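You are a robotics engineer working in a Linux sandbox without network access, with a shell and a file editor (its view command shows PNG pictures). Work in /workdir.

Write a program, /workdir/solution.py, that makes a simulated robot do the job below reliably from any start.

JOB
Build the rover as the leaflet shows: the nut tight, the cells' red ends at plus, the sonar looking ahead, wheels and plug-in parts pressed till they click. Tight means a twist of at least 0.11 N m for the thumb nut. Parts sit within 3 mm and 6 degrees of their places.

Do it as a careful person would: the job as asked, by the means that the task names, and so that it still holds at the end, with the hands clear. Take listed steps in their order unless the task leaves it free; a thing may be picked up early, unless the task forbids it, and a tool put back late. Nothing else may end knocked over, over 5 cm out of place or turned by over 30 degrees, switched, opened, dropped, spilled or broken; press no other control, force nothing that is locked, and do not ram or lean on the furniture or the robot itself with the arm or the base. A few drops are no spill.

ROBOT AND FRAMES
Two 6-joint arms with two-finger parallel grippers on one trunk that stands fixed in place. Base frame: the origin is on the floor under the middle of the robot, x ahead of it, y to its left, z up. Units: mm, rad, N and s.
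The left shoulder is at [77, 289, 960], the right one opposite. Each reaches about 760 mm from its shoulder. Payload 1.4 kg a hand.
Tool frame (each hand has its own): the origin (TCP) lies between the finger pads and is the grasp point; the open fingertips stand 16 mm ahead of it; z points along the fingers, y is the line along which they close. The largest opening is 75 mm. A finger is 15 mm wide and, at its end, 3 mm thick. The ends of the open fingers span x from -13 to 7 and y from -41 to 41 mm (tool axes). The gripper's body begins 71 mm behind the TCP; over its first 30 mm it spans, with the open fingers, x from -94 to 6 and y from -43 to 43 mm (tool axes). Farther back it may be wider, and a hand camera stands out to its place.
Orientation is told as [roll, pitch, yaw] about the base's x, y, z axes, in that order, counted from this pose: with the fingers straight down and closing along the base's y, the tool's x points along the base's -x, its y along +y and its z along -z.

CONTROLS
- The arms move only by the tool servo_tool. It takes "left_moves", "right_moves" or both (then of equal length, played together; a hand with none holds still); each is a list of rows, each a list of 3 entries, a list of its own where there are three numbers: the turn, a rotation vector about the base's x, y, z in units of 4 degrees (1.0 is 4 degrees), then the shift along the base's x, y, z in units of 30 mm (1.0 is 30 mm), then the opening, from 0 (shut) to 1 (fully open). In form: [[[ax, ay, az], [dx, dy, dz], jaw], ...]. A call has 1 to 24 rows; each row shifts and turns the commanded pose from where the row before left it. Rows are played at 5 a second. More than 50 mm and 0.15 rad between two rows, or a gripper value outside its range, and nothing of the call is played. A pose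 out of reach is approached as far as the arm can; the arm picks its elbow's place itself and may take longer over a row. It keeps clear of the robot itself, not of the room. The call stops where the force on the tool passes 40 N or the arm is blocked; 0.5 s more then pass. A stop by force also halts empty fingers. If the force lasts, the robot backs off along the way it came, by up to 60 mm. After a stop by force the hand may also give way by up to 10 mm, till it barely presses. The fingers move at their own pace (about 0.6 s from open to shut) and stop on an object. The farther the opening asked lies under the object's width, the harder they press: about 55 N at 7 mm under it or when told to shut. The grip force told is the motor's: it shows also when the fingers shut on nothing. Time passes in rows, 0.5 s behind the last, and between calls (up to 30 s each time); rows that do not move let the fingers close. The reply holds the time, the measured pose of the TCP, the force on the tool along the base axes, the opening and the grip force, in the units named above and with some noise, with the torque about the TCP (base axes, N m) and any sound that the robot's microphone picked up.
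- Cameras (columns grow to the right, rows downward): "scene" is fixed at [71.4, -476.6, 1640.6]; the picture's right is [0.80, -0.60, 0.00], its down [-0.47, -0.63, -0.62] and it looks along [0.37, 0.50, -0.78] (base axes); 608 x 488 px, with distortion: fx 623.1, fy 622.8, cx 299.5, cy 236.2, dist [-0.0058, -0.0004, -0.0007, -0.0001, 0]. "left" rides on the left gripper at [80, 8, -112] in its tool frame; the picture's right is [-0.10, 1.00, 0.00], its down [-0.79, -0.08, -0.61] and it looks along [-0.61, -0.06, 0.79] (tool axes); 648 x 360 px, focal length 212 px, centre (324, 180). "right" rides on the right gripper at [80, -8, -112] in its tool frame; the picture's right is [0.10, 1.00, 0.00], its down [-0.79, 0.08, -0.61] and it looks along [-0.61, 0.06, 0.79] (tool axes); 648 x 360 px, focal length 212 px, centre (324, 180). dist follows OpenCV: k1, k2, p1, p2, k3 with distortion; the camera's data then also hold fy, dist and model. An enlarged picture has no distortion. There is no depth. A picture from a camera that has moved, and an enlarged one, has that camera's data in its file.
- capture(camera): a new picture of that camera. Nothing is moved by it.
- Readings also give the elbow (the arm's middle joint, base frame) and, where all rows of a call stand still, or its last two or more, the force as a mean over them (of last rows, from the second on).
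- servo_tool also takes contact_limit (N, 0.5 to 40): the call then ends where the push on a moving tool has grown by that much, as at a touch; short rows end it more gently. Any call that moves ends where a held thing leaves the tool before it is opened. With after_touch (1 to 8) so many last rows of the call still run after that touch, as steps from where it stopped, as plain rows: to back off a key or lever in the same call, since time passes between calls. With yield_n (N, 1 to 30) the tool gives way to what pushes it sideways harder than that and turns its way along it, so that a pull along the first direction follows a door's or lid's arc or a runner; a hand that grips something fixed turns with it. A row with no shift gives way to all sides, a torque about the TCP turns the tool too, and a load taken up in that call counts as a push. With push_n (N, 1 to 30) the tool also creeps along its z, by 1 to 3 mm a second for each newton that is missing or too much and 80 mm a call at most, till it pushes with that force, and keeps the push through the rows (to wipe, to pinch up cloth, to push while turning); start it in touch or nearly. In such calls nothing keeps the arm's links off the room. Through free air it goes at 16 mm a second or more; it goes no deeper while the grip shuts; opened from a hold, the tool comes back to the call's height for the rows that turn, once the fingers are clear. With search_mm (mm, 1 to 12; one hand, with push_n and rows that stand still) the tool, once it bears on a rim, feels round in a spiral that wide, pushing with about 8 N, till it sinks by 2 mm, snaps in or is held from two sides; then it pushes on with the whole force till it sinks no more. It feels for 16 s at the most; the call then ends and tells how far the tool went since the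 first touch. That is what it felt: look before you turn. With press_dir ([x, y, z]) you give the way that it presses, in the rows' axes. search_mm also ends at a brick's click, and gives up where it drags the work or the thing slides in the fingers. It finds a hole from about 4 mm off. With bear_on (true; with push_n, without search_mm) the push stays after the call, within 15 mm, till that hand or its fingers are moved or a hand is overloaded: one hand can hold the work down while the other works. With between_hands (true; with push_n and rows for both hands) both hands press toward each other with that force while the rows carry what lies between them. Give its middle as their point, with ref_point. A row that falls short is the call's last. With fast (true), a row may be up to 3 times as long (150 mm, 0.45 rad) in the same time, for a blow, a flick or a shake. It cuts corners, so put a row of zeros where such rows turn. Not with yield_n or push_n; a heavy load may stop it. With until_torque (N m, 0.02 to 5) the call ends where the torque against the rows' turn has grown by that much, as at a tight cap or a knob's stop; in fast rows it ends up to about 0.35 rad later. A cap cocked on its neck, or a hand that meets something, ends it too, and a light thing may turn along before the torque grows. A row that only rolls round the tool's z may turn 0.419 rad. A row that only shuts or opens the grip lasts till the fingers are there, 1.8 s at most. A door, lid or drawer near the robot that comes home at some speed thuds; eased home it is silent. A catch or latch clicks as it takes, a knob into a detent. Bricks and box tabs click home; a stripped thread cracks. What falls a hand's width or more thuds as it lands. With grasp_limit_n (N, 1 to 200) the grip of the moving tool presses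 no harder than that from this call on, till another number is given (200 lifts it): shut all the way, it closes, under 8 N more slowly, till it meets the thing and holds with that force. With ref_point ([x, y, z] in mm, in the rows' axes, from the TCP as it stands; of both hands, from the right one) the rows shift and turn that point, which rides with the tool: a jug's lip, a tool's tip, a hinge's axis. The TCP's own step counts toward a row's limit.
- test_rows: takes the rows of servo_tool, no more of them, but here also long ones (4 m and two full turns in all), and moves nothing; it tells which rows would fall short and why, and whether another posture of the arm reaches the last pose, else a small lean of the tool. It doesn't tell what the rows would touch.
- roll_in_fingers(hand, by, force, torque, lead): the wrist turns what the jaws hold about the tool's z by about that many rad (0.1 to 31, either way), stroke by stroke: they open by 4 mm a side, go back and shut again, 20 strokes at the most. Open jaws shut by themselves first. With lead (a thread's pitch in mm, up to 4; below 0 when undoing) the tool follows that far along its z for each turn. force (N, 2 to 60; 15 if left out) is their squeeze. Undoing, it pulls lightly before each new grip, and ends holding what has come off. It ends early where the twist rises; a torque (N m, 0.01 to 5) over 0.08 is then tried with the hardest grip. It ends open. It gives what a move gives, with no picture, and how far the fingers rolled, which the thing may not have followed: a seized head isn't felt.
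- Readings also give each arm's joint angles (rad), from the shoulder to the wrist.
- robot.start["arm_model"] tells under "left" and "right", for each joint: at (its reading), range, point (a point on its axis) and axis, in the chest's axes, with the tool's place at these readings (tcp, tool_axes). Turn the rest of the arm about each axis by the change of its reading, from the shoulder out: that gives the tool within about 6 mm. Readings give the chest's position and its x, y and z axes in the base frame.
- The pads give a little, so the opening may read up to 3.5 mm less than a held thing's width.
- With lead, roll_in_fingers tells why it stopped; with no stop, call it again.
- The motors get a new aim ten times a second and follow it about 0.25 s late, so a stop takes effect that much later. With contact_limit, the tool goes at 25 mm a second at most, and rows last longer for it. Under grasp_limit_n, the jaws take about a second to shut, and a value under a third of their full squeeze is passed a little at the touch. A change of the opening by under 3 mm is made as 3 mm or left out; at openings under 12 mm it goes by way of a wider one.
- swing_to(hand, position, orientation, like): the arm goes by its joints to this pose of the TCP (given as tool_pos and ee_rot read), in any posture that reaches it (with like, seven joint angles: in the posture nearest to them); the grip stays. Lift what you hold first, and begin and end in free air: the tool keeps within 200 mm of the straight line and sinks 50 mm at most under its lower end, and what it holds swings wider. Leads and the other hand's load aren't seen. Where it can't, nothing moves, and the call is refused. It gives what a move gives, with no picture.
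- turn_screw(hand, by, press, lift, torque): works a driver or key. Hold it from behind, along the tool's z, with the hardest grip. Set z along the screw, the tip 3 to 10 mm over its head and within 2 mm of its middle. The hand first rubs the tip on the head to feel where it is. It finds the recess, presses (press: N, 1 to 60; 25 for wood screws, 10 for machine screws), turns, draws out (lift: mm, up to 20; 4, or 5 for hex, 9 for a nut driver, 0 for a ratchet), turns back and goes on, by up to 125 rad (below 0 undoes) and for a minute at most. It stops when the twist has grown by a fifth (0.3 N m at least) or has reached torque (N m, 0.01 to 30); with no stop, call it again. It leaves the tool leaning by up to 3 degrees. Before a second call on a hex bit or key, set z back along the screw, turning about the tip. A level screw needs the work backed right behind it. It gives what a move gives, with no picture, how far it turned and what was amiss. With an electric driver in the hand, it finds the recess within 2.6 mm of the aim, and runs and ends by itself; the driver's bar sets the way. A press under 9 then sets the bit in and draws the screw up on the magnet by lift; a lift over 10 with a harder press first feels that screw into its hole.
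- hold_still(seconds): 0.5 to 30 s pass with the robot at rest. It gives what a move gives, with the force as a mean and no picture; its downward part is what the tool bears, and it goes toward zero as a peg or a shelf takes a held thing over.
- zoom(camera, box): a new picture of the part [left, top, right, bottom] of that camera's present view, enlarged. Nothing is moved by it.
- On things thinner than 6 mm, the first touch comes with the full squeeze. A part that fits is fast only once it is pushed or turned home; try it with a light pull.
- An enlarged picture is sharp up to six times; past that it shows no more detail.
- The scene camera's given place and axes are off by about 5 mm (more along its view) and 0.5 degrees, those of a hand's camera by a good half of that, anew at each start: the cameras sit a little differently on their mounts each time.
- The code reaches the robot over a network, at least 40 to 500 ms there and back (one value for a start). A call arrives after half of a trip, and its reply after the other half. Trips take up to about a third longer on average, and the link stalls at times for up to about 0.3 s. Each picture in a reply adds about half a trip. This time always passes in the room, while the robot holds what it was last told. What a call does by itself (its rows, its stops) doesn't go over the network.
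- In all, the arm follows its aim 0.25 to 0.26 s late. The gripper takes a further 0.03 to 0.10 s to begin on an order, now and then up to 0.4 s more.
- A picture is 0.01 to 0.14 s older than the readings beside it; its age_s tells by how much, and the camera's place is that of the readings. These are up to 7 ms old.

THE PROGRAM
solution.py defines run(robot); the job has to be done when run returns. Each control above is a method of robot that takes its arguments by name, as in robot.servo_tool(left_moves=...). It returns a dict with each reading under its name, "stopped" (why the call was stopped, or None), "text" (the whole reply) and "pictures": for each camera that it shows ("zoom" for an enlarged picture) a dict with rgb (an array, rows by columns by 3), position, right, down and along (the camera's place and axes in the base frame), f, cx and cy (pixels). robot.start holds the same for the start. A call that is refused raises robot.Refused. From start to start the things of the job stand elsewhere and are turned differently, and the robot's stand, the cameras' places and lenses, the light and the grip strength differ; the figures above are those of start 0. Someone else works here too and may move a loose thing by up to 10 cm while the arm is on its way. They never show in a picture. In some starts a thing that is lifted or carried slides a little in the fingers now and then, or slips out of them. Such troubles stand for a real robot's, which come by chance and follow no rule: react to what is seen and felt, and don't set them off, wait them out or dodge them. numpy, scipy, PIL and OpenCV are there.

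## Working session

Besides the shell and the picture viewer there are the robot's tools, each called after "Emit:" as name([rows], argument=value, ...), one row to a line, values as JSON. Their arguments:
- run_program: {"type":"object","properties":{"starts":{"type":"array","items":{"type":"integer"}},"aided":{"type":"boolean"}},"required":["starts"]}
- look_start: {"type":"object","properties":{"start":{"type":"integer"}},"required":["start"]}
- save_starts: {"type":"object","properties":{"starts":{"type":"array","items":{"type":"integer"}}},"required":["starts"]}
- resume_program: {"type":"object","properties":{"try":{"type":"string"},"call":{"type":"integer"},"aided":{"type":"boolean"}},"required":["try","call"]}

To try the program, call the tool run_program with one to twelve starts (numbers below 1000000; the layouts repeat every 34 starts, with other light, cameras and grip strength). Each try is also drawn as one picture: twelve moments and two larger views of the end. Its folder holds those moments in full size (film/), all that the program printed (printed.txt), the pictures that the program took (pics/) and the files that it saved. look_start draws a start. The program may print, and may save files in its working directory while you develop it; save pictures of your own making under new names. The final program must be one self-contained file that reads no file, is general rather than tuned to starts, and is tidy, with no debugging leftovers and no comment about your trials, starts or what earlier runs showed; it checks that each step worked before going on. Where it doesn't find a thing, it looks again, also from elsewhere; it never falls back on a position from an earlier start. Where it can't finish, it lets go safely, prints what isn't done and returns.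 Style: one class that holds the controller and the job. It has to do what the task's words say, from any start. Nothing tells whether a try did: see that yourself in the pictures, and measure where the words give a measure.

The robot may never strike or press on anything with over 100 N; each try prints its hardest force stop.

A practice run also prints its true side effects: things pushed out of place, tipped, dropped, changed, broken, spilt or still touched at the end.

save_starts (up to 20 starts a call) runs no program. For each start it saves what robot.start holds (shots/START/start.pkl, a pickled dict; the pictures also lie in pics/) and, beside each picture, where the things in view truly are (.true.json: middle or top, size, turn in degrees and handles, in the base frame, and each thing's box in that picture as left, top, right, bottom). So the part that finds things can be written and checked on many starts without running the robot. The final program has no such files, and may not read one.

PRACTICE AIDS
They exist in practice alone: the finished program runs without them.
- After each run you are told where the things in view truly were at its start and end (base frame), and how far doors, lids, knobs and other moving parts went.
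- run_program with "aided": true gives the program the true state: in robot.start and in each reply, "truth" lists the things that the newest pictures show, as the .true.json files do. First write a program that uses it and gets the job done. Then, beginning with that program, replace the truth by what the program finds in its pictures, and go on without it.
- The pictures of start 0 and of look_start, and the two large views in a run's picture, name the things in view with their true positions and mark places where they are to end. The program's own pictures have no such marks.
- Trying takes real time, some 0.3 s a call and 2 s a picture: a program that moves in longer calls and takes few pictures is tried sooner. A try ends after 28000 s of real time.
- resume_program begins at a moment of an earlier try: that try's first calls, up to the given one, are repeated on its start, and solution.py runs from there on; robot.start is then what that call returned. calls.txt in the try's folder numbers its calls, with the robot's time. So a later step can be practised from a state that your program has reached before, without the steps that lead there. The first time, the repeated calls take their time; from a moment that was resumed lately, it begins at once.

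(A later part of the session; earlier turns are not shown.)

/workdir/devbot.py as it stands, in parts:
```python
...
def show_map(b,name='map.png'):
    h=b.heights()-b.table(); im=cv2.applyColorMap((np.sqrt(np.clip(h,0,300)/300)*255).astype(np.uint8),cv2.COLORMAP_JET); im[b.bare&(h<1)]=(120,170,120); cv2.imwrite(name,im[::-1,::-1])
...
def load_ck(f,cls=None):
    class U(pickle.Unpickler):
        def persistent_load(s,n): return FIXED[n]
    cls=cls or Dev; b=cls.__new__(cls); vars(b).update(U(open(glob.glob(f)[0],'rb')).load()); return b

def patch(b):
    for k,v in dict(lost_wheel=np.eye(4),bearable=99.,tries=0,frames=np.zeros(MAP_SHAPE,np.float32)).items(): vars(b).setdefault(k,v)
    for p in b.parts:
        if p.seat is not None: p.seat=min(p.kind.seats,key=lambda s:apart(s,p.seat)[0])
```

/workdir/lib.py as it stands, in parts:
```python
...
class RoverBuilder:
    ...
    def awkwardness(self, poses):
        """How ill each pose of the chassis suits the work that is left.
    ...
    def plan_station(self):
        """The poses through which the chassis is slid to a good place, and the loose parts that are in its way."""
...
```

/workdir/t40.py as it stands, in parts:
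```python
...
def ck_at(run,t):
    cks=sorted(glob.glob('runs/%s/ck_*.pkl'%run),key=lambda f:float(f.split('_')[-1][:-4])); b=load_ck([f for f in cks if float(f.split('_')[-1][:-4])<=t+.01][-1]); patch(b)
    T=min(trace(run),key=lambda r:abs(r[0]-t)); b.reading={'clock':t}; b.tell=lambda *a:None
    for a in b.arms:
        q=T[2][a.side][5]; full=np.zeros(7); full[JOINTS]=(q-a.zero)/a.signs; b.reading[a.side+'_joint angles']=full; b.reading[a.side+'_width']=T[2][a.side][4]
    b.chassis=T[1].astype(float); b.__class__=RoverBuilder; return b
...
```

View /workdir/runs/076_start118/film.png

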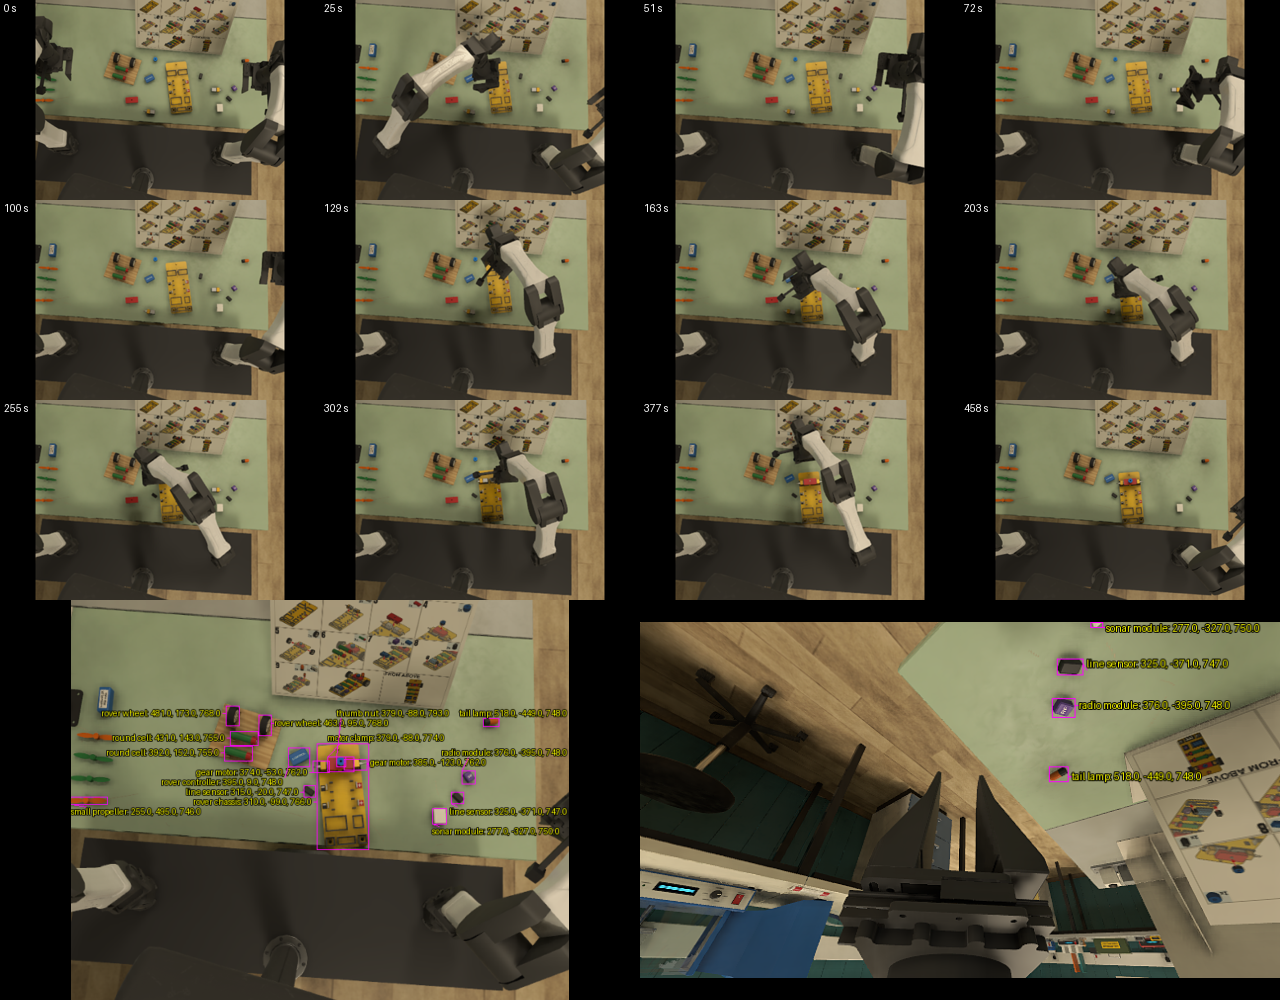

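```bash
cd /workdir && cat t40.py && cat > t80.py <<'E'
from devbot import *
import sys
b=load_ck(sys.argv[1]); patch(b)
import t40
E
cat src/g_survey.py
```

```text
from devbot import *
import json,dev,t31
trace=functools.lru_cache(None)(t31.trace)
@functools.lru_cache(None)
def _cams(run):
    b=load_ck('runs/%s/ck_0_*.pkl'%run); T=trace(run)
    return np.array([(links(a.as_read,np.array([r[2][a.side][5] for r in T],float))[0]@a.mount)[:,:3,3] for a in b.arms]),[float(l.split()[1]) for l in open('runs/%s/calls.txt'%run)]
def pic_time(run,call):
    """clock, arm index and trace index of a saved zoom"""
    d=json.load(open('runs/%s/pics/%03d_zoom.json'%(run,call))); cams,calls=_cams(run); ts=np.array([r[0] for r in trace(run)])
    e=np.linalg.norm(cams-d['position'],axis=2)+0.003*np.abs(ts-calls[min(call,len(calls))-1]); a,k=np.unravel_index(e.argmin(),e.shape); return ts[k],a,k
def zooms(run): return sorted(int(os.path.basename(f).split('_')[0]) for f in glob.glob('runs/%s/pics/*_zoom.png'%run))
def ck_at(run,t):
    cks=sorted(glob.glob('runs/%s/ck_*.pkl'%run),key=lambda f:float(f.split('_')[-1][:-4])); b=load_ck([f for f in cks if float(f.split('_')[-1][:-4])<=t+.01][-1]); patch(b)
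    T=min(trace(run),key=lambda r:abs(r[0]-t)); b.reading={'clock':t}; b.tell=lambda *a:None
    for a in b.arms:
        q=T[2][a.side][5]; full=np.zeros(7); full[JOINTS]=(q-a.zero)/a.signs; b.reading[a.side+'_joint angles']=full; b.reading[a.side+'_width']=T[2][a.side][4]
    b.chassis=T[1].astype(float); b.__class__=RoverBuilder; return b
def at_call(run,call):
    """builder at the last checkpoint before a picture, and that picture"""
    t,a,k=pic_time(run,call); b=ck_at(run,t); pic=picture(dev.load('runs/%s/pics/%03d_zoom.png'%(run,call))); arm=b.arms[a]
    pic.arm,pic.motors,pic.trend=arm,b.motors(arm),arm.trend; pic.fingers=finger_shape(round(b.width(arm),1)); b.place_camera(pic)
    return b,pic
def load_match(f):
    d,name,pose,others,a,k,score=pickle.load(open(f,'rb')); d['rgb']=cv2.imdecode(d['rgb'],1).astype(np.float32); pic=SimpleNamespace(**d)
    sh=lambda n:getattr(FIXED[n],'shape',FIXED[n]) if isinstance(n,str) else finger_shape(round(n,1))
    return pic,sh(name),pose,[(sh(n),p) for n,p in others],a,k,score,name

    # ------------------------------------------------------------ finding things

    def overlook(self, arm, ahead, aside):
        """Go to a high pose from which the table is seen round a place."""
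        side = np.sign(arm.root[1])
        tilt = np.clip((ahead - 360) / 6, 5, 35)
        place = (270 + 2 * tilt, side * np.clip(side * aside, 20, 460), self.table() + 335)
        self.travel(arm, solve(arm, frame(place, turn(Y, -tilt) @ DOWN))[0], 3)

    def spot_chassis(self, arm):
        """Look for the yellow deck in all that a hand's camera sees. Glare pales it, so several shades are tried."""
        pic = self.snap(arm, np.r_[0, 0, arm.lens.size])
        red, yellow, _ = np.moveaxis(tints(pic), -1, 0)
        masks = [(yellow > shade) & (red > 0.05) & (red < 0.5) for shade in (0.5, 0.6, 0.75, 1.0)]
        boxes = [cv2.minAreaRect(points[:, :2].astype(np.float32))
                 for mask in masks for points, area in blobs(pic, mask, self.table() + DECK, 16)[:5]
                 if area > 2500 and (np.abs(np.median(points[:, :2], axis=0) - (500, 0)) < (300, 450)).all()]
        boxes.sort(key=lambda box: np.abs(np.log(np.sort(box[1]) / (100, 245))).sum())
        for middle, (first, second), degrees in boxes[:3]:
            close = self.photo(arm, np.r_[middle, self.table()], 300)
            for heading in degrees + 90 * (first > second) + np.array([0, 180]):
                before = self.chassis, self.learnt.copy()
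                self.expect_chassis(middle, heading)
                if self.see_chassis(close, 25, 9):
                    return True
                self.chassis, self.learnt = before
        return False

    def find_chassis(self):
        for ahead, aside in ((480, 100), (480, -100), (400, 250), (400, -250), (560, 200), (560, -200)):
            arm = self.arms[aside < 0]
            self.overlook(arm, ahead, aside)
            if self.spot_chassis(arm):
                return
        raise Setback("the chassis is nowhere to be seen")

    def learn_tint(self, pic):
        """The table's colour in this camera, from beside the chassis."""
        uv = self.random.uniform(0, 1, (20000, 2)) * pic.size
        beyond = (np.abs(carry(inverse(self.chassis), on_plane(pic, uv, self.table()))[:, :2]) - (50, 122)).max(axis=1)
        u, v = uv[(beyond > 10) & (beyond < 70)].astype(int).T
        samples = tints(pic)[v, u]
        pic.arm.table_tint = commonest_tint(samples, np.median(samples, axis=0))

    def size_up(self, pic, kind, place, ups, leaning=False):
        """The fit, best by outline and colour, of a kind of part that rests near a place with one of the axes up."""
        others, fits = self.scenery(pic), []
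        leans, reach = [np.zeros(3), X, Y, -X, -Y][:5 if leaning else 1], 0.4 * kind.size.max() + 6
        mm, degrees = (5, 12) if leaning else ((10, 10, 2.5), (0.7, 0.7, 12))
        for up in ups:
            headings, tries = np.arange(0, 360 / len(variants(kind, lying(kind, up, place, 0))), 15), []
            for lean, heading in itertools.product(leans, headings):
                pose = nudged(lying(kind, up, place, heading), np.r_[4 * Z * lean.any(), 0.35 * lean])
                tries.append((*slide(pic, kind.shape, inverse(pic.pose) @ pose, others, reach, 1.0), pose))
            for local, _, pose in sorted(tries, key=lambda tried: -tried[1])[:7 if leaning else 4]:
                pose[:3, 3] = on_plane(pic, pixels(pic, local[:3, 3]), pose[2, 3])
                fits.append(self.match(pic, kind.shape, pose, others, mm, degrees))
        good = [seen for seen in fits if seen.score > kind.likeness]
        weight = 2.5 if len(good) > 1 and len(ups) > 1 else 0
        return max(good or fits, key=lambda seen: seen.score + weight * self.colour_share(pic, kind, seen))

    def colour_share(self, pic, kind, seen):
        """How much of what a fit has in the part's colour shows that colour."""
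        points = carry(seen.local, self.random.uniform(-0.45, 0.45, (800, 3)) * kind.size)
        paints = cast([(kind.shape, seen.local), *self.scenery(pic)], np.zeros(3), unit(points))[1]
        u, v = pixels(pic, points[paints == PAINT[kind.paint]]).astype(int).clip(0, pic.size - 1).T
        return (painted(pic, kind.paint)[v, u].sum() + 1) / (len(u) + 1)

    def convinces(self, pic, kind, seen, share=0.15):
        """Whether a fit shows a whole part, with its outline and, as a shadow has not, a share of its colour."""
        whole = within(pic, pixels(pic, carry(seen.local, kind.shape.corners)), 3).all()
        coloured = self.colour_share(pic, kind, seen)
        return whole and coloured > share and seen.score > kind.likeness + (0.08 if coloured < 0.85 else 0.03)

    def clues(self, pic, kind):
        """Places on the table, not taken by known things, that show about as much of a kind's colour as it has."""
        places, table, wood = [], painted(pic, "table"), painted(pic, "wood")
        areas = np.prod(kind.size) / kind.size
        ring = np.array([turn(Z, a)[0] for a in range(0, 360, 15)]) * (0.6 * kind.size.max() + 8)
        for points, area in blobs(pic, painted(pic, kind.paint), self.table() + np.median(kind.size) / 2, 3):
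            place = points.mean(axis=0)
            local = carry(inverse(pic.pose), np.vstack([place, place + ring]))
            uv = pixels(pic, local[1:])
            u, v = uv[within(pic, uv, 0)].astype(int).T
            if (0.15 * areas.min() < area < 1.3 * np.linalg.norm(areas) and 200 < place[0] < 800
                    and np.linalg.norm(local[0]) < 650 and (table | wood)[v, u].sum() > 5
                    and np.isinf(cast(self.scenery(pic), np.zeros(3), unit(local[:1]))[0][0])):
                on_board = wood[v, u].sum() > table[v, u].sum() / (3 if kind is CELL else 1)
                places.append(np.r_[place[:2], self.table() + BOARD * on_board])
        return places

    def missing(self):
        return [kind for kind in SEARCH_ORDER if sum(part.kind is kind for part in self.parts) < len(kind.seats)]

    def add_part(self, kind, pose, floor):
        """Note a part that is found. A wheel's faces look alike, so a lost one is taken to have turned the least."""
        axis, moved = self.lost_wheel[:3, 0], (pose - self.lost_wheel)[:3, 3]
        if kind is WHEEL and pose[:3, 0] @ (axis - Z * np.tanh(moved @ axis / 10)) < 0:
            pose = pose @ frame(axes=HALF_TURN)
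        self.parts.append(Part(kind, tidied(kind, pose), floor))

    def note_rest(self):
        """Wheels stand in frames beside the cells, with the face that belongs outward toward the cells' red ends."""
        wheels, cells = ([part for part in self.parts if part.kind is kind and part.seat is None]
                         for kind in (WHEEL, CELL))
        for wheel, cell in itertools.product(wheels, cells):
            along = wheel.pose[:3, 0] @ cell.pose[:3, 0]
            if abs(along) > 0.9 and apart(wheel.pose, cell.pose)[0] < 105 and not wheel.ends_told:
                wheel.pose, wheel.ends_told = wheel.pose @ frame(axes=turn(Z, 180 * (along < 0))), True
                for part in [wheel] + [cell for cell in cells if apart(wheel.pose, cell.pose)[0] < 105]:
                    part.pose, part.floor = laid_flat(part.kind, part.pose, self.table() + BOARD), BOARD
                stamp(self.frames, WHEEL_FRAME, frame((*wheel.pose[:2, 3], BOARD), wheel.pose[:3, :3]))

    def gather(self, pic, any_way):
        """Take a closer look at whatever in a picture could be a missing part."""
        for kind in self.missing():
            for place in self.clues(pic, kind):
                known = any(np.linalg.norm(self.pose_of(part)[:2, 3] - place[:2]) < 12 for part in self.parts)
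                if known or kind not in self.missing():
                    continue
                close = self.photo(pic.arm, place + 8 * Z, 70 + kind.size.max())
                ways = [(kind.rests, False), (kind.rests[:2], True)] if any_way else [(kind.rests[:1], False)]
                for ups, leaning in ways:
                    seen = self.size_up(close, kind, place, ups, leaning)
                    self.tell("clue", kind, close, seen)
                    in_chassis = overlap(carry(inverse(self.chassis), seen.pose[None, :3, 3])[:, :2], (52, 124))
                    if self.convinces(close, kind, seen, 0.5 if leaning else 0.15) and (leaning or not in_chassis):
                        self.add_part(kind, seen.pose, None if leaning else place[2] - self.table())
                        break

    def oddities(self, pic, kind):
        """The chassis's pixels that show no deck where it should be bare, or a kind's colour where nothing has it."""
        uv = 3 * np.indices(pic.size // 3).T + 1.5
        paints = cast(self.scenery(pic), np.zeros(3), rays_at(pic, uv).reshape(-1, 3))[1].reshape(uv.shape[:2])
        unlike = np.abs(PALETTE - PALETTE[PAINT[kind.paint]]).max(axis=1) > 50
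        unlike[[PAINT["table"], PAINT["finger"], PAINT["unsure"]]] = False
        deck, other = (cv2.resize(cv2.erode(mask.astype(np.uint8), np.ones((3, 3))), pic.size,
                                  interpolation=cv2.INTER_NEAREST) > 0
                       for mask in (paints == PAINT["deck"], unlike[paints]))
        return (deck & ~painted(pic, "gold")) | (other & painted(pic, kind.paint))

    def gather_strays(self, arm):
        """Find the missing parts that have come to lie on the chassis."""
        pic = self.sight_chassis(arm, self.chassis[:3, 3], 4, 2, 220)
        for kind in self.missing():
            height = self.table() + DECK + 3
            for points, area in blobs(pic, self.oddities(pic, kind), height + np.median(kind.size) / 2, 4)[:2]:
                if kind in self.missing() and area > 0.2 * np.prod(kind.size) / kind.size.max():
                    place = np.r_[points.mean(axis=0)[:2], height]
                    close = self.sight_chassis(arm, place, span=80 + kind.size.max())
                    seen = self.size_up(close, kind, place, kind.rests, leaning=True)
                    self.tell("clue", kind, close, seen)
                    if self.convinces(close, kind, seen, 0.55):
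                        self.add_part(kind, seen.pose, None)

    def free_seats(self, kind):
        taken = [part.seat[:3, 3] for part in self.parts if part.seat is not None]
        return [seat for seat in kind.seats if not any(np.allclose(seat[:3, 3], place, atol=1) for place in taken)]

    def gather_seated(self, near):
        """Find the missing parts that sit, or lean, in a seat of their kind near a place."""
        for kind in self.missing():
            for part in (Part(kind, self.chassis @ seat, seat=seat) for seat in self.free_seats(kind)):
                if kind in self.missing() and np.linalg.norm((part.pose[:3, 3] - near)[:2]) < 45:
                    seen = self.see_seated(pic := self.view_seat(part), part)
                    if seen.seated and self.convinces(pic, kind, seen):
                        self.parts.append(part)
                    elif kind is not WHEEL:
                        seen = self.size_up(pic, kind, np.r_[part.pose[:2, 3], self.table() + DECK], [Z], leaning=True)
                        self.tell("clue", kind, pic, seen)
                        if apart(seen.pose, part.pose)[0] < 18 and self.convinces(pic, kind, seen, 0.55):
                            self.add_part(kind, seen.pose, None)

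    def scan(self, arm, any_way=False):
        """Note the bare table and the wheel rest, and find missing parts, in what a camera sees beyond its fingers."""
        (width, height), places = arm.lens.size, MAP_PLACES + self.table() * Z
        for left in (0, 0.45 * width):
            pic = self.snap(arm, (left, 0, left + 0.55 * width, 0.55 * height))
            local = carry(inverse(pic.pose), places)
            uv = pixels(pic, local)
            shown = within(pic, uv, 1) & (local[..., 2] > 50) & (np.linalg.norm(local, axis=-1) < 800)
            on_deck = carry(inverse(self.chassis), on_plane(pic, uv[shown], self.table() + DECK / 2))
            shown[shown] = (np.abs(on_deck[:, :2]) > (62, 135)).any(axis=1)
            u, v = uv[shown].astype(int).T
            for paint, known in (("table", self.bare), ("wood", self.wood)):
                mask = cv2.morphologyEx(painted(pic, paint).astype(np.uint8), cv2.MORPH_OPEN, np.ones((5, 5)))
                known[shown] |= mask[v, u] > 0
            self.gather(pic, any_way)

    def chart(self):
        """Guess how high all else stands: the wider a patch that is not seen to be flat, the higher."""
        self.note_rest()
        known = np.zeros(MAP_SHAPE, np.float32)
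        for body, pose in [(CHASSIS, self.chassis)] + [(part.kind.shape, self.pose_of(part)) for part in self.parts]:
            stamp(known, body, pose)
        self.bare = joined(self.bare | (grown(known, 16) > 0), [self.chassis[:3, 3]])
        board = cv2.morphologyEx(self.wood.astype(np.uint8), cv2.MORPH_OPEN, np.ones((4, 4)))
        board = cv2.morphologyEx(board, cv2.MORPH_CLOSE, np.ones((25, 25))) > 0
        self.board |= joined(board, [part.pose[:3, 3] for part in self.parts
                                     if part.floor == BOARD and part.seat is None])
        behind = np.maximum.accumulate(self.bare, axis=0) | (MAP_PLACES[..., 0] > 700)
        width = inland(behind & ~self.bare & ~(self.board & self.wood))
        cone = np.minimum(3.5 * np.maximum(width - 3, 0), np.where(MAP_PLACES[..., 0] > 480, 300, 100))
        self.ground = np.max([cone, BOARD * self.board, self.frames], axis=0).astype(np.float32)
        self.bare &= ~self.board

    def survey(self):
        ahead, aside = self.chassis[:2, 3]
        for arm in self.arms[::-1]:
            for farther, wider in ((60, 90), (-70, 270)):
                self.overlook(arm, ahead + farther, aside + wider * np.sign(arm.root[1]))
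                self.scan(arm)
        self.chart()
```

```bash
cd /workdir && grep -v ' trim ' runs/076_start124/log.txt | grep -v -E ' (load|miss|part|clue|force|grip) ' | head -50 | cut -c1-160; cat t78.py; cat mock.py
```

```text
CK 0 0 find the parts
CK 87 102 bring the chassis within reach
 101.9 station [380. -80.] -89.99999999999986 ['gear motor', 'controller']
 186.9 setback the chassis is not where it was
 186.9 recover
CK 144 194 bring the chassis within reach
 193.5 station [461.38 -81.25] -91.88705157400726 []
CK 144 194 mount the gear motor
 193.5 plan gear motor right SEAT [0. 0.] 20.0
 261.7 inspect gear motor 0.71 700 [0.1 0.3 0.5 0.3 0.2 0.1] loose [ 0.5  0.3 -0.1] d 186
CK 181 262 mount the gear motor
 261.7 plan gear motor right SEAT [12. 12.] 20.0
 320.8 inspect gear motor 0.66 700 [-0.4 -0.4  0.6  0.3  0.  -0.2] loose [-0.5 -0.4  0.9] d 191
CK 218 321 mount the motor clamp
 320.8 plan motor clamp left [355.  53.] [0. 0.] 27.0
 361.9 plan motor clamp right SEAT [12. 12.] 27.0
 421.9 inspect motor clamp 0.95 378 [ 0.3  0.5 -0.1 -0.   0.2  0.1] loose [0.4 0.5 0.1] d 186
CK 286 422 mount the thumb nut
 421.9 plan thumb nut right [ 415. -209.] [30. 30.] 19.6
 453.6 plan thumb nut right SEAT [0. 0.] 19.6
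 495.1 inspect thumb nut 0.95 177 [ 0.8  0.2  3.1  0.2 -0.4 -0.1] loose [1.3 0.4 2.1] d 191
CK 335 495 tighten the thumb nut
 495.1 setback there is no room to turn the nut
 495.1 recover
CK 339 502 tighten the thumb nut
 502.0 setback there is no room to turn the nut
 502.0 recover
CK 343 508 bring the chassis within reach
 508.1 station [390. -60.] -69.99999999999957 []
CK 358 537 tighten the thumb nut
 567.9 inspect thumb nut 0.92 178 [-1.  -0.2  2.8 -0.2  0.4 -0. ] loose [-1.4 -0.3  1.9] d 168
 588.5 twist False 15 0.04 19.2 
 599.1 inspect thumb nut 0.94 178 [-0.9 -0.1  3.1 -0.2  0.3  0.2] loose [-1.4 -0.3  2.3] d 153
 613.8 twist False 15 0.02 19.2 
 624.4 inspect thumb nut 0.94 178 [-0.9 -0.2  2.7 -0.2  0.2 -0.4] loose [-1.3 -0.3  2. ] d 152
 637.2 twist False 15 0.06 19.2 
 647.8 inspect thumb nut 0.94 178 [-1.  -0.2  2.3 -0.4  0.2  0.1] loose [-1.5 -0.3  1.4] d 152
 660.8 twist False 15 0.03 18.9 
 671.4 inspect thumb nut 0.94 177 [-0.9 -0.2  2.  -0.1  0.3  0.2] loose [-1.5 -0.3  1.2] d 152
 686.3 twist False 15 0.06 19.2 
 696.9 inspect thumb nut 0.94 178 [-0.9 -0.1  1.7 -0.1  0.1 -0.3] loose [-1.4 -0.3  1. ] d 153
 707.9 twist False 15 0.06 19.2 
 718.5 inspect thumb nut 0.94 178 [-0.9 -0.2  1.3 -0.4  0.1  0.1] loose [-1.5 -0.3  0.5] d 153
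 731.5 twist False 15 0.05 18.9 
 742.1 inspect thumb nut 0.93 177 [-0.8 -0.1  1.1 -0.2  0.3 -0.2] loose [-1.4 -0.3  0.2] d 154
 755.1 twist False 15 0.04 18.9 
 765.7 inspect thumb nut 0.94 177 [-0.7 -0.2  1.  -0.3  0.1  0.1] loose [-1.2 -0.3  0.2] d 153
 776.9 twist False 15 0.03 19.2 
 787.5 inspect thumb nut 0.93 178 [-0.7 -0.2  0.6 -0.2  0.1  0.2] loose [-1.5 -0.4 -0.5] d 153
 798.7 twist False 15 0.03 19.2 
from t40 import *
import time
for f in glob.glob('runs/07*/log.txt')+glob.glob('runs/069*/log.txt'):
    run=f.split('/')[1]
    L=[l for l in open(f) if ' slide ' in l]
    for l in L[:1]:
        t=float(l.split()[0]); b=ck_at(run,t); b.tries=0
        top=np.array([float(x) for x in re.findall(r'\[([^\]]*)\]',l)[0].split()])
        ps=[p for p in b.parts if p.seat is None]
        if not ps: continue
        p=min(ps,key=lambda p:np.linalg.norm(p.pose[:2,3]-top[:2]))
        p.pose[:2,3]=top[:2]
        arm,tool=b.fingertips_on(p,top,8); t0=time.time(); way=b.plan_slide(arm,p,tool); dt=time.time()-t0
        print(run,l.strip(),'->',p.kind.name,arm.side,way.round(),'%.2f'%dt,b.chassis[:2,3].round())
        show_map(b,'tmp/map_%s.png'%run); im=cv2.imread('tmp/map_%s.png'%run)
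        px=lambda q:(799-int((q[1]+800)/2),499-int(q[0]/2))
        cv2.arrowedLine(im,px(top),px(top+way),(255,255,255),1); cv2.imwrite('tmp/map_%s.png'%run,im[120:440,200:600])
        p.pose=shifted(p.pose,way); m=b.plan(p,b.free_seats(p.kind)); print('   then',m and (m.arm.side,m.seating,np.round(m.hold.tilts)))
"""blind dry run: catches plain Python errors in the motion code"""
from devbot import *
import sys,os
class Bot:
    Refused=KeyError
    def __init__(s): s.start=pickle.load(open('/workdir/shots/0/start.pkl','rb')); s.n=0; s.t=0; s.snap=False
    def reply(s):
        r=dict(s.b.reading); r.pop('pictures',0); s.t+=1; r.update(clock=s.t,stopped=None,text='',heard='snap' if s.snap else ''); s.snap=False
        for a in s.b.arms:
            q=np.clip(s.b.motors(a),s.b.command(a)-FRICTION[1],s.b.command(a)-FRICTION[0]) if not s.b.stiff else s.b.motors(a); full=np.zeros(7); full[JOINTS]=(q-a.zero)/a.signs; r[a.side+'_joint angles']=full
            r[a.side+'_width']=a.opening if a.opening>0 else s.b.wide; r[a.side+'_moment']=[0,0,0.3]
        return r
    def servo_tool(s,**k):
        assert all(len(v)<=24 for n,v in k.items() if n.endswith('moves')); return s.reply()
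    def swing_to(s,**k): return s.reply()
    def test_rows(s,**k): s.n+=1; print('test_rows',sys._getframe(2).f_code.co_name,sys._getframe(3).f_code.co_name); return {'text':'every row is in reach'}
class Mock(RoverBuilder):
    wide=0; stiff=False
    def photo(s,*a): return None
    def sight_chassis(s,arm,*a,**k): return SimpleNamespace(tool=s.tool(arm))
    def scenery(s,*a): return []
    def see_chassis(s,*a): return True
    def see_part(s,*a): return True
    def see_load(s,*a,**k): pass
    def eye_load(s,arm): pass
    def inspect(s,p,*a): p.proud=0
    def nut_is_down(s,*a): return True
    def tell_ends(s,p): p.ends_told=True
    def take(s,p,m): s.wide=m.hold.width-1; super().take(p,m)
    def drag(s,p): s.wide=23.5; super().drag(p)
    def squeeze_wheels(s,w): s.wide=42; super().squeeze_wheels(w)
    def enter(s,arm,seat): s.lower_in(arm,shifted(seat,arm.load.kind.travel*Z))
    def match(s,pic,body,guess,*a,**k): return SimpleNamespace(score=0,pose=guess)
    def line_up(s,*a,**k): k['wrist_only']=False; return super().line_up(*a,**k)
    def search(s): raise SystemExit('search')
    def bear(s,pushes,a,peak):
        s.stiff=True; s.robot.snap=peak>(37 if sum(p.fast for p in s.parts)==12 else 22); r=super().bear(pushes,a,peak); s.stiff=False; return r
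    def push(s,*a): s.stiff=True; super().push(*a); s.stiff=False
    def tell(s,w,*a):
        if w in('step','station') or (os.environ.get('V') and s.reading['clock']>162 and w in('miss','force','plan')): print(s.reading['clock'],w,*(a[1:] if w=='miss' else a if w!='plan' else ()))
for n in map(int,sys.argv[1:]):
    r=Bot(); b=r.b=Mock(r); from_truth(b,all_truth(n)); b.bare[cells_of(np.array([250,0]))[0]:cells_of(np.array([720,0]))[0],150:650]=True; b.bare&=b.ground<1; b.ready=True
    b.build()
```

```bash
cd /workdir && cat > t80.py <<'E'
from t40 import *
ims=[]
for run,t in (('076_start118',206.2),('076_start118',423.2),('076_start124',193.5),('076_start124',508.1)):
    b=ck_at(run,t); b.tries=1
    path,way=b.plan_station()
    print(run,t,b.chassis[:2,3].round(),b.awkwardness(b.chassis[None]).round(1),'->',path[-1][:2,3].round(),np.degrees(np.arctan2(path[-1][1,0],path[-1][0,0])).round(),b.awkwardness(path[-1][None]).round(1),[p.kind.name for p in way])
    show_map(b,'tmp/m.png'); ims.append(cv2.imread('tmp/m.png')[150:440,220:620])
cv2.imwrite('tmp/m.png',np.vstack([np.hstack(ims[:2]),np.hstack(ims[2:])]))
E
OMP_NUM_THREADS=1 python3 t80.py
```

```text
076_start118 206.2 [ 364. -131.] [1.1] -> [ 370. -150.] -90.0 [0.] []
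076_start118 423.2 [311. -98.] [4.4] -> [311. -98.] -81.0 [4.4] []
076_start124 193.5 [393. -57.] [8.8] -> [380. -80.] -90.0 [0.] []
076_start124 508.1 [450. -79.] [22.7] -> [ 430. -210.] -100.0 [19.2] ['sonar', 'line sensor']
```

View /workdir/tmp/m.png

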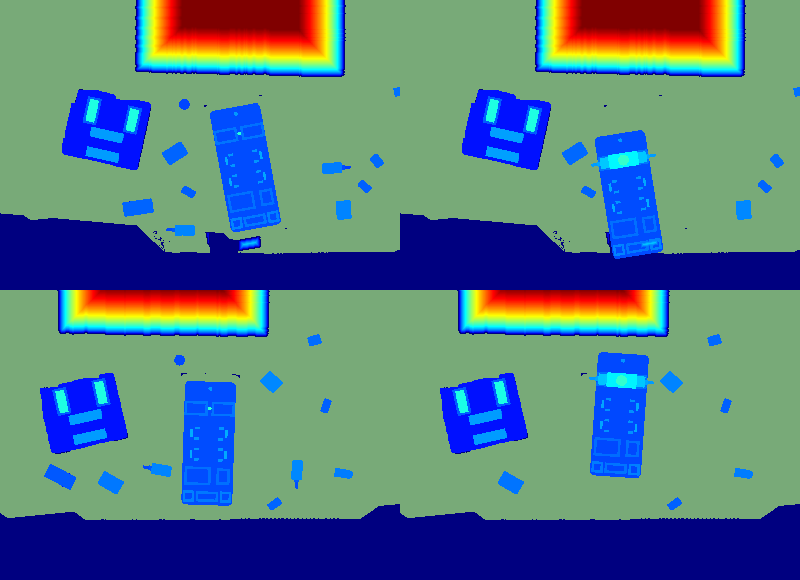

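```bash
cd /workdir && grep -v ' trim ' runs/076_start122/log.txt | grep -v -E ' (load|miss|part|clue|force|grip|twist) ' | grep -v 'inspect thumb' | awk '{ if ($1=="CK" || $1+0>950) print }' | cut -c1-170 | tail -190
```

```text
2301.2 SWAY 12
CK 1248 2307 mount the controller
2318.7 ends [59.2  0. ]
2318.7 plan controller right SEAT [24. 24.] 44.0
2383.0 bear 13 13 [12]
2387.0 bear 17 14 [15]
2391.1 heard snap
2391.1 bear 21 14 [16]
2391.1 SWAY 21
CK 1292 2397 mount the radio
2401.9 ends [55.3  0. ]
2401.9 plan radio right SEAT [6. 6.] 18.0
2461.3 bear 12 12 [12]
2464.7 bear 16 16 [14]
2468.1 bear 20 20 [19]
2472.1 bear 24 22 [21]
2476.1 heard snap
2476.1 bear 28 22 [22]
2476.1 SWAY 28
CK 1335 2482 mount the line sensor
2495.7 ends [-13.2   0. ]
2495.7 plan line sensor right [ 379. -401.] [48. 42.] 14.0
2549.2 plan line sensor right SEAT [0. 0.] 14.0
2590.5 slid 0.65 [-0.3  0.4 -1.8 -7.6 -0.4  0.7] (np.float64(0.93), np.float64(0.38))
2597.9 bear 13 13 [12]
2601.4 bear 17 17 [15]
2605.4 heard snap
2605.4 bear 21 19 [18]
2605.4 SWAY 21
CK 1400 2611 mount the line sensor
2616.7 ends [47.3  0. ]
2616.7 plan line sensor right [ 379. -401.] [48. 42.] 14.0
2659.4 plan line sensor right SEAT [6. 6.] 14.0
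2719.6 bear 13 13 [12]
2723.0 bear 17 17 [16]
2727.1 bear 21 18 [18]
2731.1 bear 25 18 [19]
2735.4 heard snap
2735.4 bear 29 18 [18]
2735.4 SWAY 29
CK 1470 2741 mount the tail lamp
2741.2 plan tail lamp right [399.  53.] [48. 42.] 15.6
2787.1 plan tail lamp right SEAT [6. 6.] 15.6
2837.4 bear 9 9 [8]
2841.0 bear 13 13 [11]
2844.5 heard snap
2844.5 bear 17 17 [14]
2844.5 SWAY 17
CK 1525 2850 mount the sonar
2856.3 ends [-42.8 -22.2]
2856.3 plan sonar right [ 457. -325.] [39. 51.] 36.0
2917.0 ends [-16.3 -88.7]
2917.0 plan sonar right SEAT [6. 6.] 36.0
2978.0 bear 13 13 [11]
2981.4 bear 17 17 [14]
2985.5 bear 21 18 [16]
2986.9 heard snap
2991.4 recover
CK 1598 2998 press the sonar home
3002.5 inspect sonar 0.50 622 [ 0.1 -0.  -1.7  1.5  1.2  0.3] loose [ 0.4 -0.3 -2.4] d 202
3024.0 bear 13 13 [14]
3028.0 bear 17 15 [15]
3032.1 bear 21 15 [16]
3036.4 bear 25 15 [16]
3040.8 bear 29 15 [15]
3045.4 bear 31 15 [15]
3050.0 bear 31 15 [15]
3054.2 inspect sonar 0.60 549 [-0.1  0.3 -0.9  2.3 -0.3 -0.6] loose [-0.1  0.4 -0.9] d 207
3054.2 setback the sonar needs a harder push
3054.2 recover
CK 1623 3061 bring the chassis within reach
3060.9 station [ 410. -180.] -5.350091133007625e-12 []
CK 1637 3089 press the sonar home
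3093.7 inspect sonar 0.60 700 [-0.1  0.4  0.2  1.4 -0.1 -0.6] loose [ 0.3  0.7 -0.4] d 186
3110.6 bear 13 13 [13]
3114.0 bear 17 17 [16]
3117.5 bear 21 21 [19]
3121.1 bear 25 25 [23]
3124.6 bear 29 29 [27]
3128.0 bear 33 33 [29]
3131.6 bear 37 37 [33]
3135.4 bear 41 41 [37]
3139.1 bear 41 41 [37]
3143.2 inspect sonar 0.72 658 [ 0.2  0.3 -0.5  0.4 -0.  -0.3] loose [ 1.   0.4 -2. ] d 207
3143.2 setback the sonar does not go home
3143.2 recover
CK 1663 3150 bring the chassis within reach
3149.9 station [ 409.5  -178.78] 1.7006854049300564 []
CK 1663 3150 mount the sonar
3155.9 ends [ 33.8 -86.7]
3155.9 setback the sonar cannot be taken as it was seen to lie
3155.9 recover
CK 1671 3173 find the sonar
3178.4 inspect sonar 0.68 700 [-0.1  0.1  0.3  0.5  0.  -0.9] loose [-0.   0.3  0. ] d 191
CK 1674 3178 bring the chassis within reach
3178.4 station [ 408.47 -178.07] 1.9210060865421246 []
CK 1674 3178 press the sonar home
3186.5 inspect sonar 0.48 588 [-0.   0.3 -0.6  2.  -0.8 -0.5] loose [0.3 0.6 0.3] d 219
3207.0 bear 13 13 [13]
3210.4 bear 17 17 [16]
3213.8 bear 21 21 [20]
3217.2 bear 25 25 [24]
3220.7 bear 29 29 [26]
3224.1 bear 33 33 [30]
3227.8 bear 37 37 [33]
3231.2 bear 38 38 [34]
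3234.6 bear 38 38 [33]
3238.8 inspect sonar 0.63 670 [-0.3  0.   0.3 -0.2  0.2 -0.5] loose [-0.6 -0.1  0.8] d 204
3238.8 setback the sonar needs a harder push
3238.8 recover
CK 1701 3246 bring the chassis within reach
3246.4 station [ 408.54 -180.34] 1.55609543778205 []
CK 1701 3246 press the sonar home
3251.4 inspect sonar 0.50 607 [ 0.1  0.3 -0.8  2.8  0.8 -1.7] loose [0.2 0.8 0.2] d 219
3271.9 bear 13 13 [13]
3275.3 bear 17 17 [16]
3278.7 bear 21 21 [19]
3282.2 bear 25 25 [24]
3285.6 bear 29 29 [28]
3289.0 bear 33 33 [30]
3292.6 bear 37 37 [33]
3296.6 bear 41 41 [37]
3300.2 bear 41 41 [36]
3304.4 inspect sonar 0.71 667 [ 0.2  0.3 -0.3  0.3 -0.1 -0.3] loose [ 1.1  0.4 -2.2] d 207
3304.4 setback the sonar does not go home
3304.4 recover
CK 1728 3312 bring the chassis within reach
3312.0 station [ 408.79 -178.99] 1.5974959047531845 []
CK 1728 3312 mount the sonar
3318.4 ends [ 19. -84.]
3318.4 setback the sonar cannot be taken as it was seen to lie
3318.4 recover
CK 1735 3333 find the sonar
3337.5 inspect sonar 0.70 667 [ 0.3  0.1  0.6 -0.6  0.2 -0.4] loose [1.2 0.2 2. ] d 201
CK 1738 3338 press the sonar home
3341.5 inspect sonar 0.54 680 [ 0.2  0.   0.6 -0.4  0.2 -0.6] loose [0.5 0.1 1.1] d 199
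3361.1 bear 13 13 [13]
3364.5 bear 17 17 [16]
3367.8 bear 21 21 [19]
3371.3 bear 25 25 [24]
3374.7 bear 29 29 [26]
3378.2 bear 33 33 [30]
3381.8 bear 37 37 [33]
3385.2 bear 38 38 [33]
3388.6 bear 38 38 [33]
3392.8 inspect sonar 0.72 644 [ 0.2  0.3 -0.6  0.4 -0.1 -0.3] loose [ 1.2  0.4 -2.5] d 209
3392.8 setback the sonar needs a harder push
3392.8 recover
CK 1764 3400 bring the chassis within reach
3400.0 station [ 408.86 -181.14] 1.2933843825190237 []
CK 1764 3400 press the sonar home
3404.7 inspect sonar 0.71 700 [-0.1 -0.   0.6  0.7  0.4 -0.4] loose [-0.1  0.1  0.5] d 199
3419.4 bear 13 13 [12]
3422.8 bear 17 17 [16]
3426.2 bear 21 21 [20]
3429.7 bear 25 25 [23]
3433.2 bear 29 29 [27]
3436.6 bear 33 33 [31]
3440.2 bear 37 37 [32]
3444.0 bear 41 41 [37]
3447.6 bear 41 41 [36]
3451.8 inspect sonar 0.64 674 [-0.4 -0.   0.4 -0.1  0.4 -0.5] loose [-0.8 -0.3  1.3] d 203
3451.8 setback the sonar does not go home
3451.8 recover
CK 1789 3459 bring the chassis within reach
3459.3 station [ 409.48 -180.31] 1.3153675666760354 []
CK 1789 3459 mount the sonar
3464.7 ends [ 25.  -81.8]
3464.7 setback the sonar cannot be taken as it was seen to lie
3464.7 recover
CK 1796 3479 find the sonar
3484.3 inspect sonar 0.53 564 [-0.1  0.6 -0.3  2.4  0.2 -0.6] loose [0.2 1.4 0.8] d 259
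CK 1799 3484 bring the chassis within reach
3484.3 station [ 408.48 -178.77] 1.3461645608189734 []
CK 1799 3484 press the sonar home
3490.9 inspect sonar 0.71 700 [-0.  -0.   0.6  0.7 -0.2 -0.7] loose [0.  0.1 0.2] d 190
3506.6 bear 13 13 [13]
3510.0 bear 17 17 [16]
3513.4 bear 21 21 [19]
3516.8 bear 25 25 [23]
3520.2 bear 29 29 [27]
3523.7 bear 33 33 [30]
3527.6 bear 37 37 [33]
3531.0 bear 38 38 [34]
3534.4 bear 38 38 [34]
3538.7 inspect sonar 0.68 700 [ 0.1  0.2 -0.2 -0.4 -0.1 -0.5] loose [ 0.6  0.6 -1.7] d 207
3538.7 setback the sonar needs a harder push
3538.7 recover
CK 1824 3546 bring the chassis within reach
3546.2 station [ 410.11 -180.49] 1.0820996161991654 []
```

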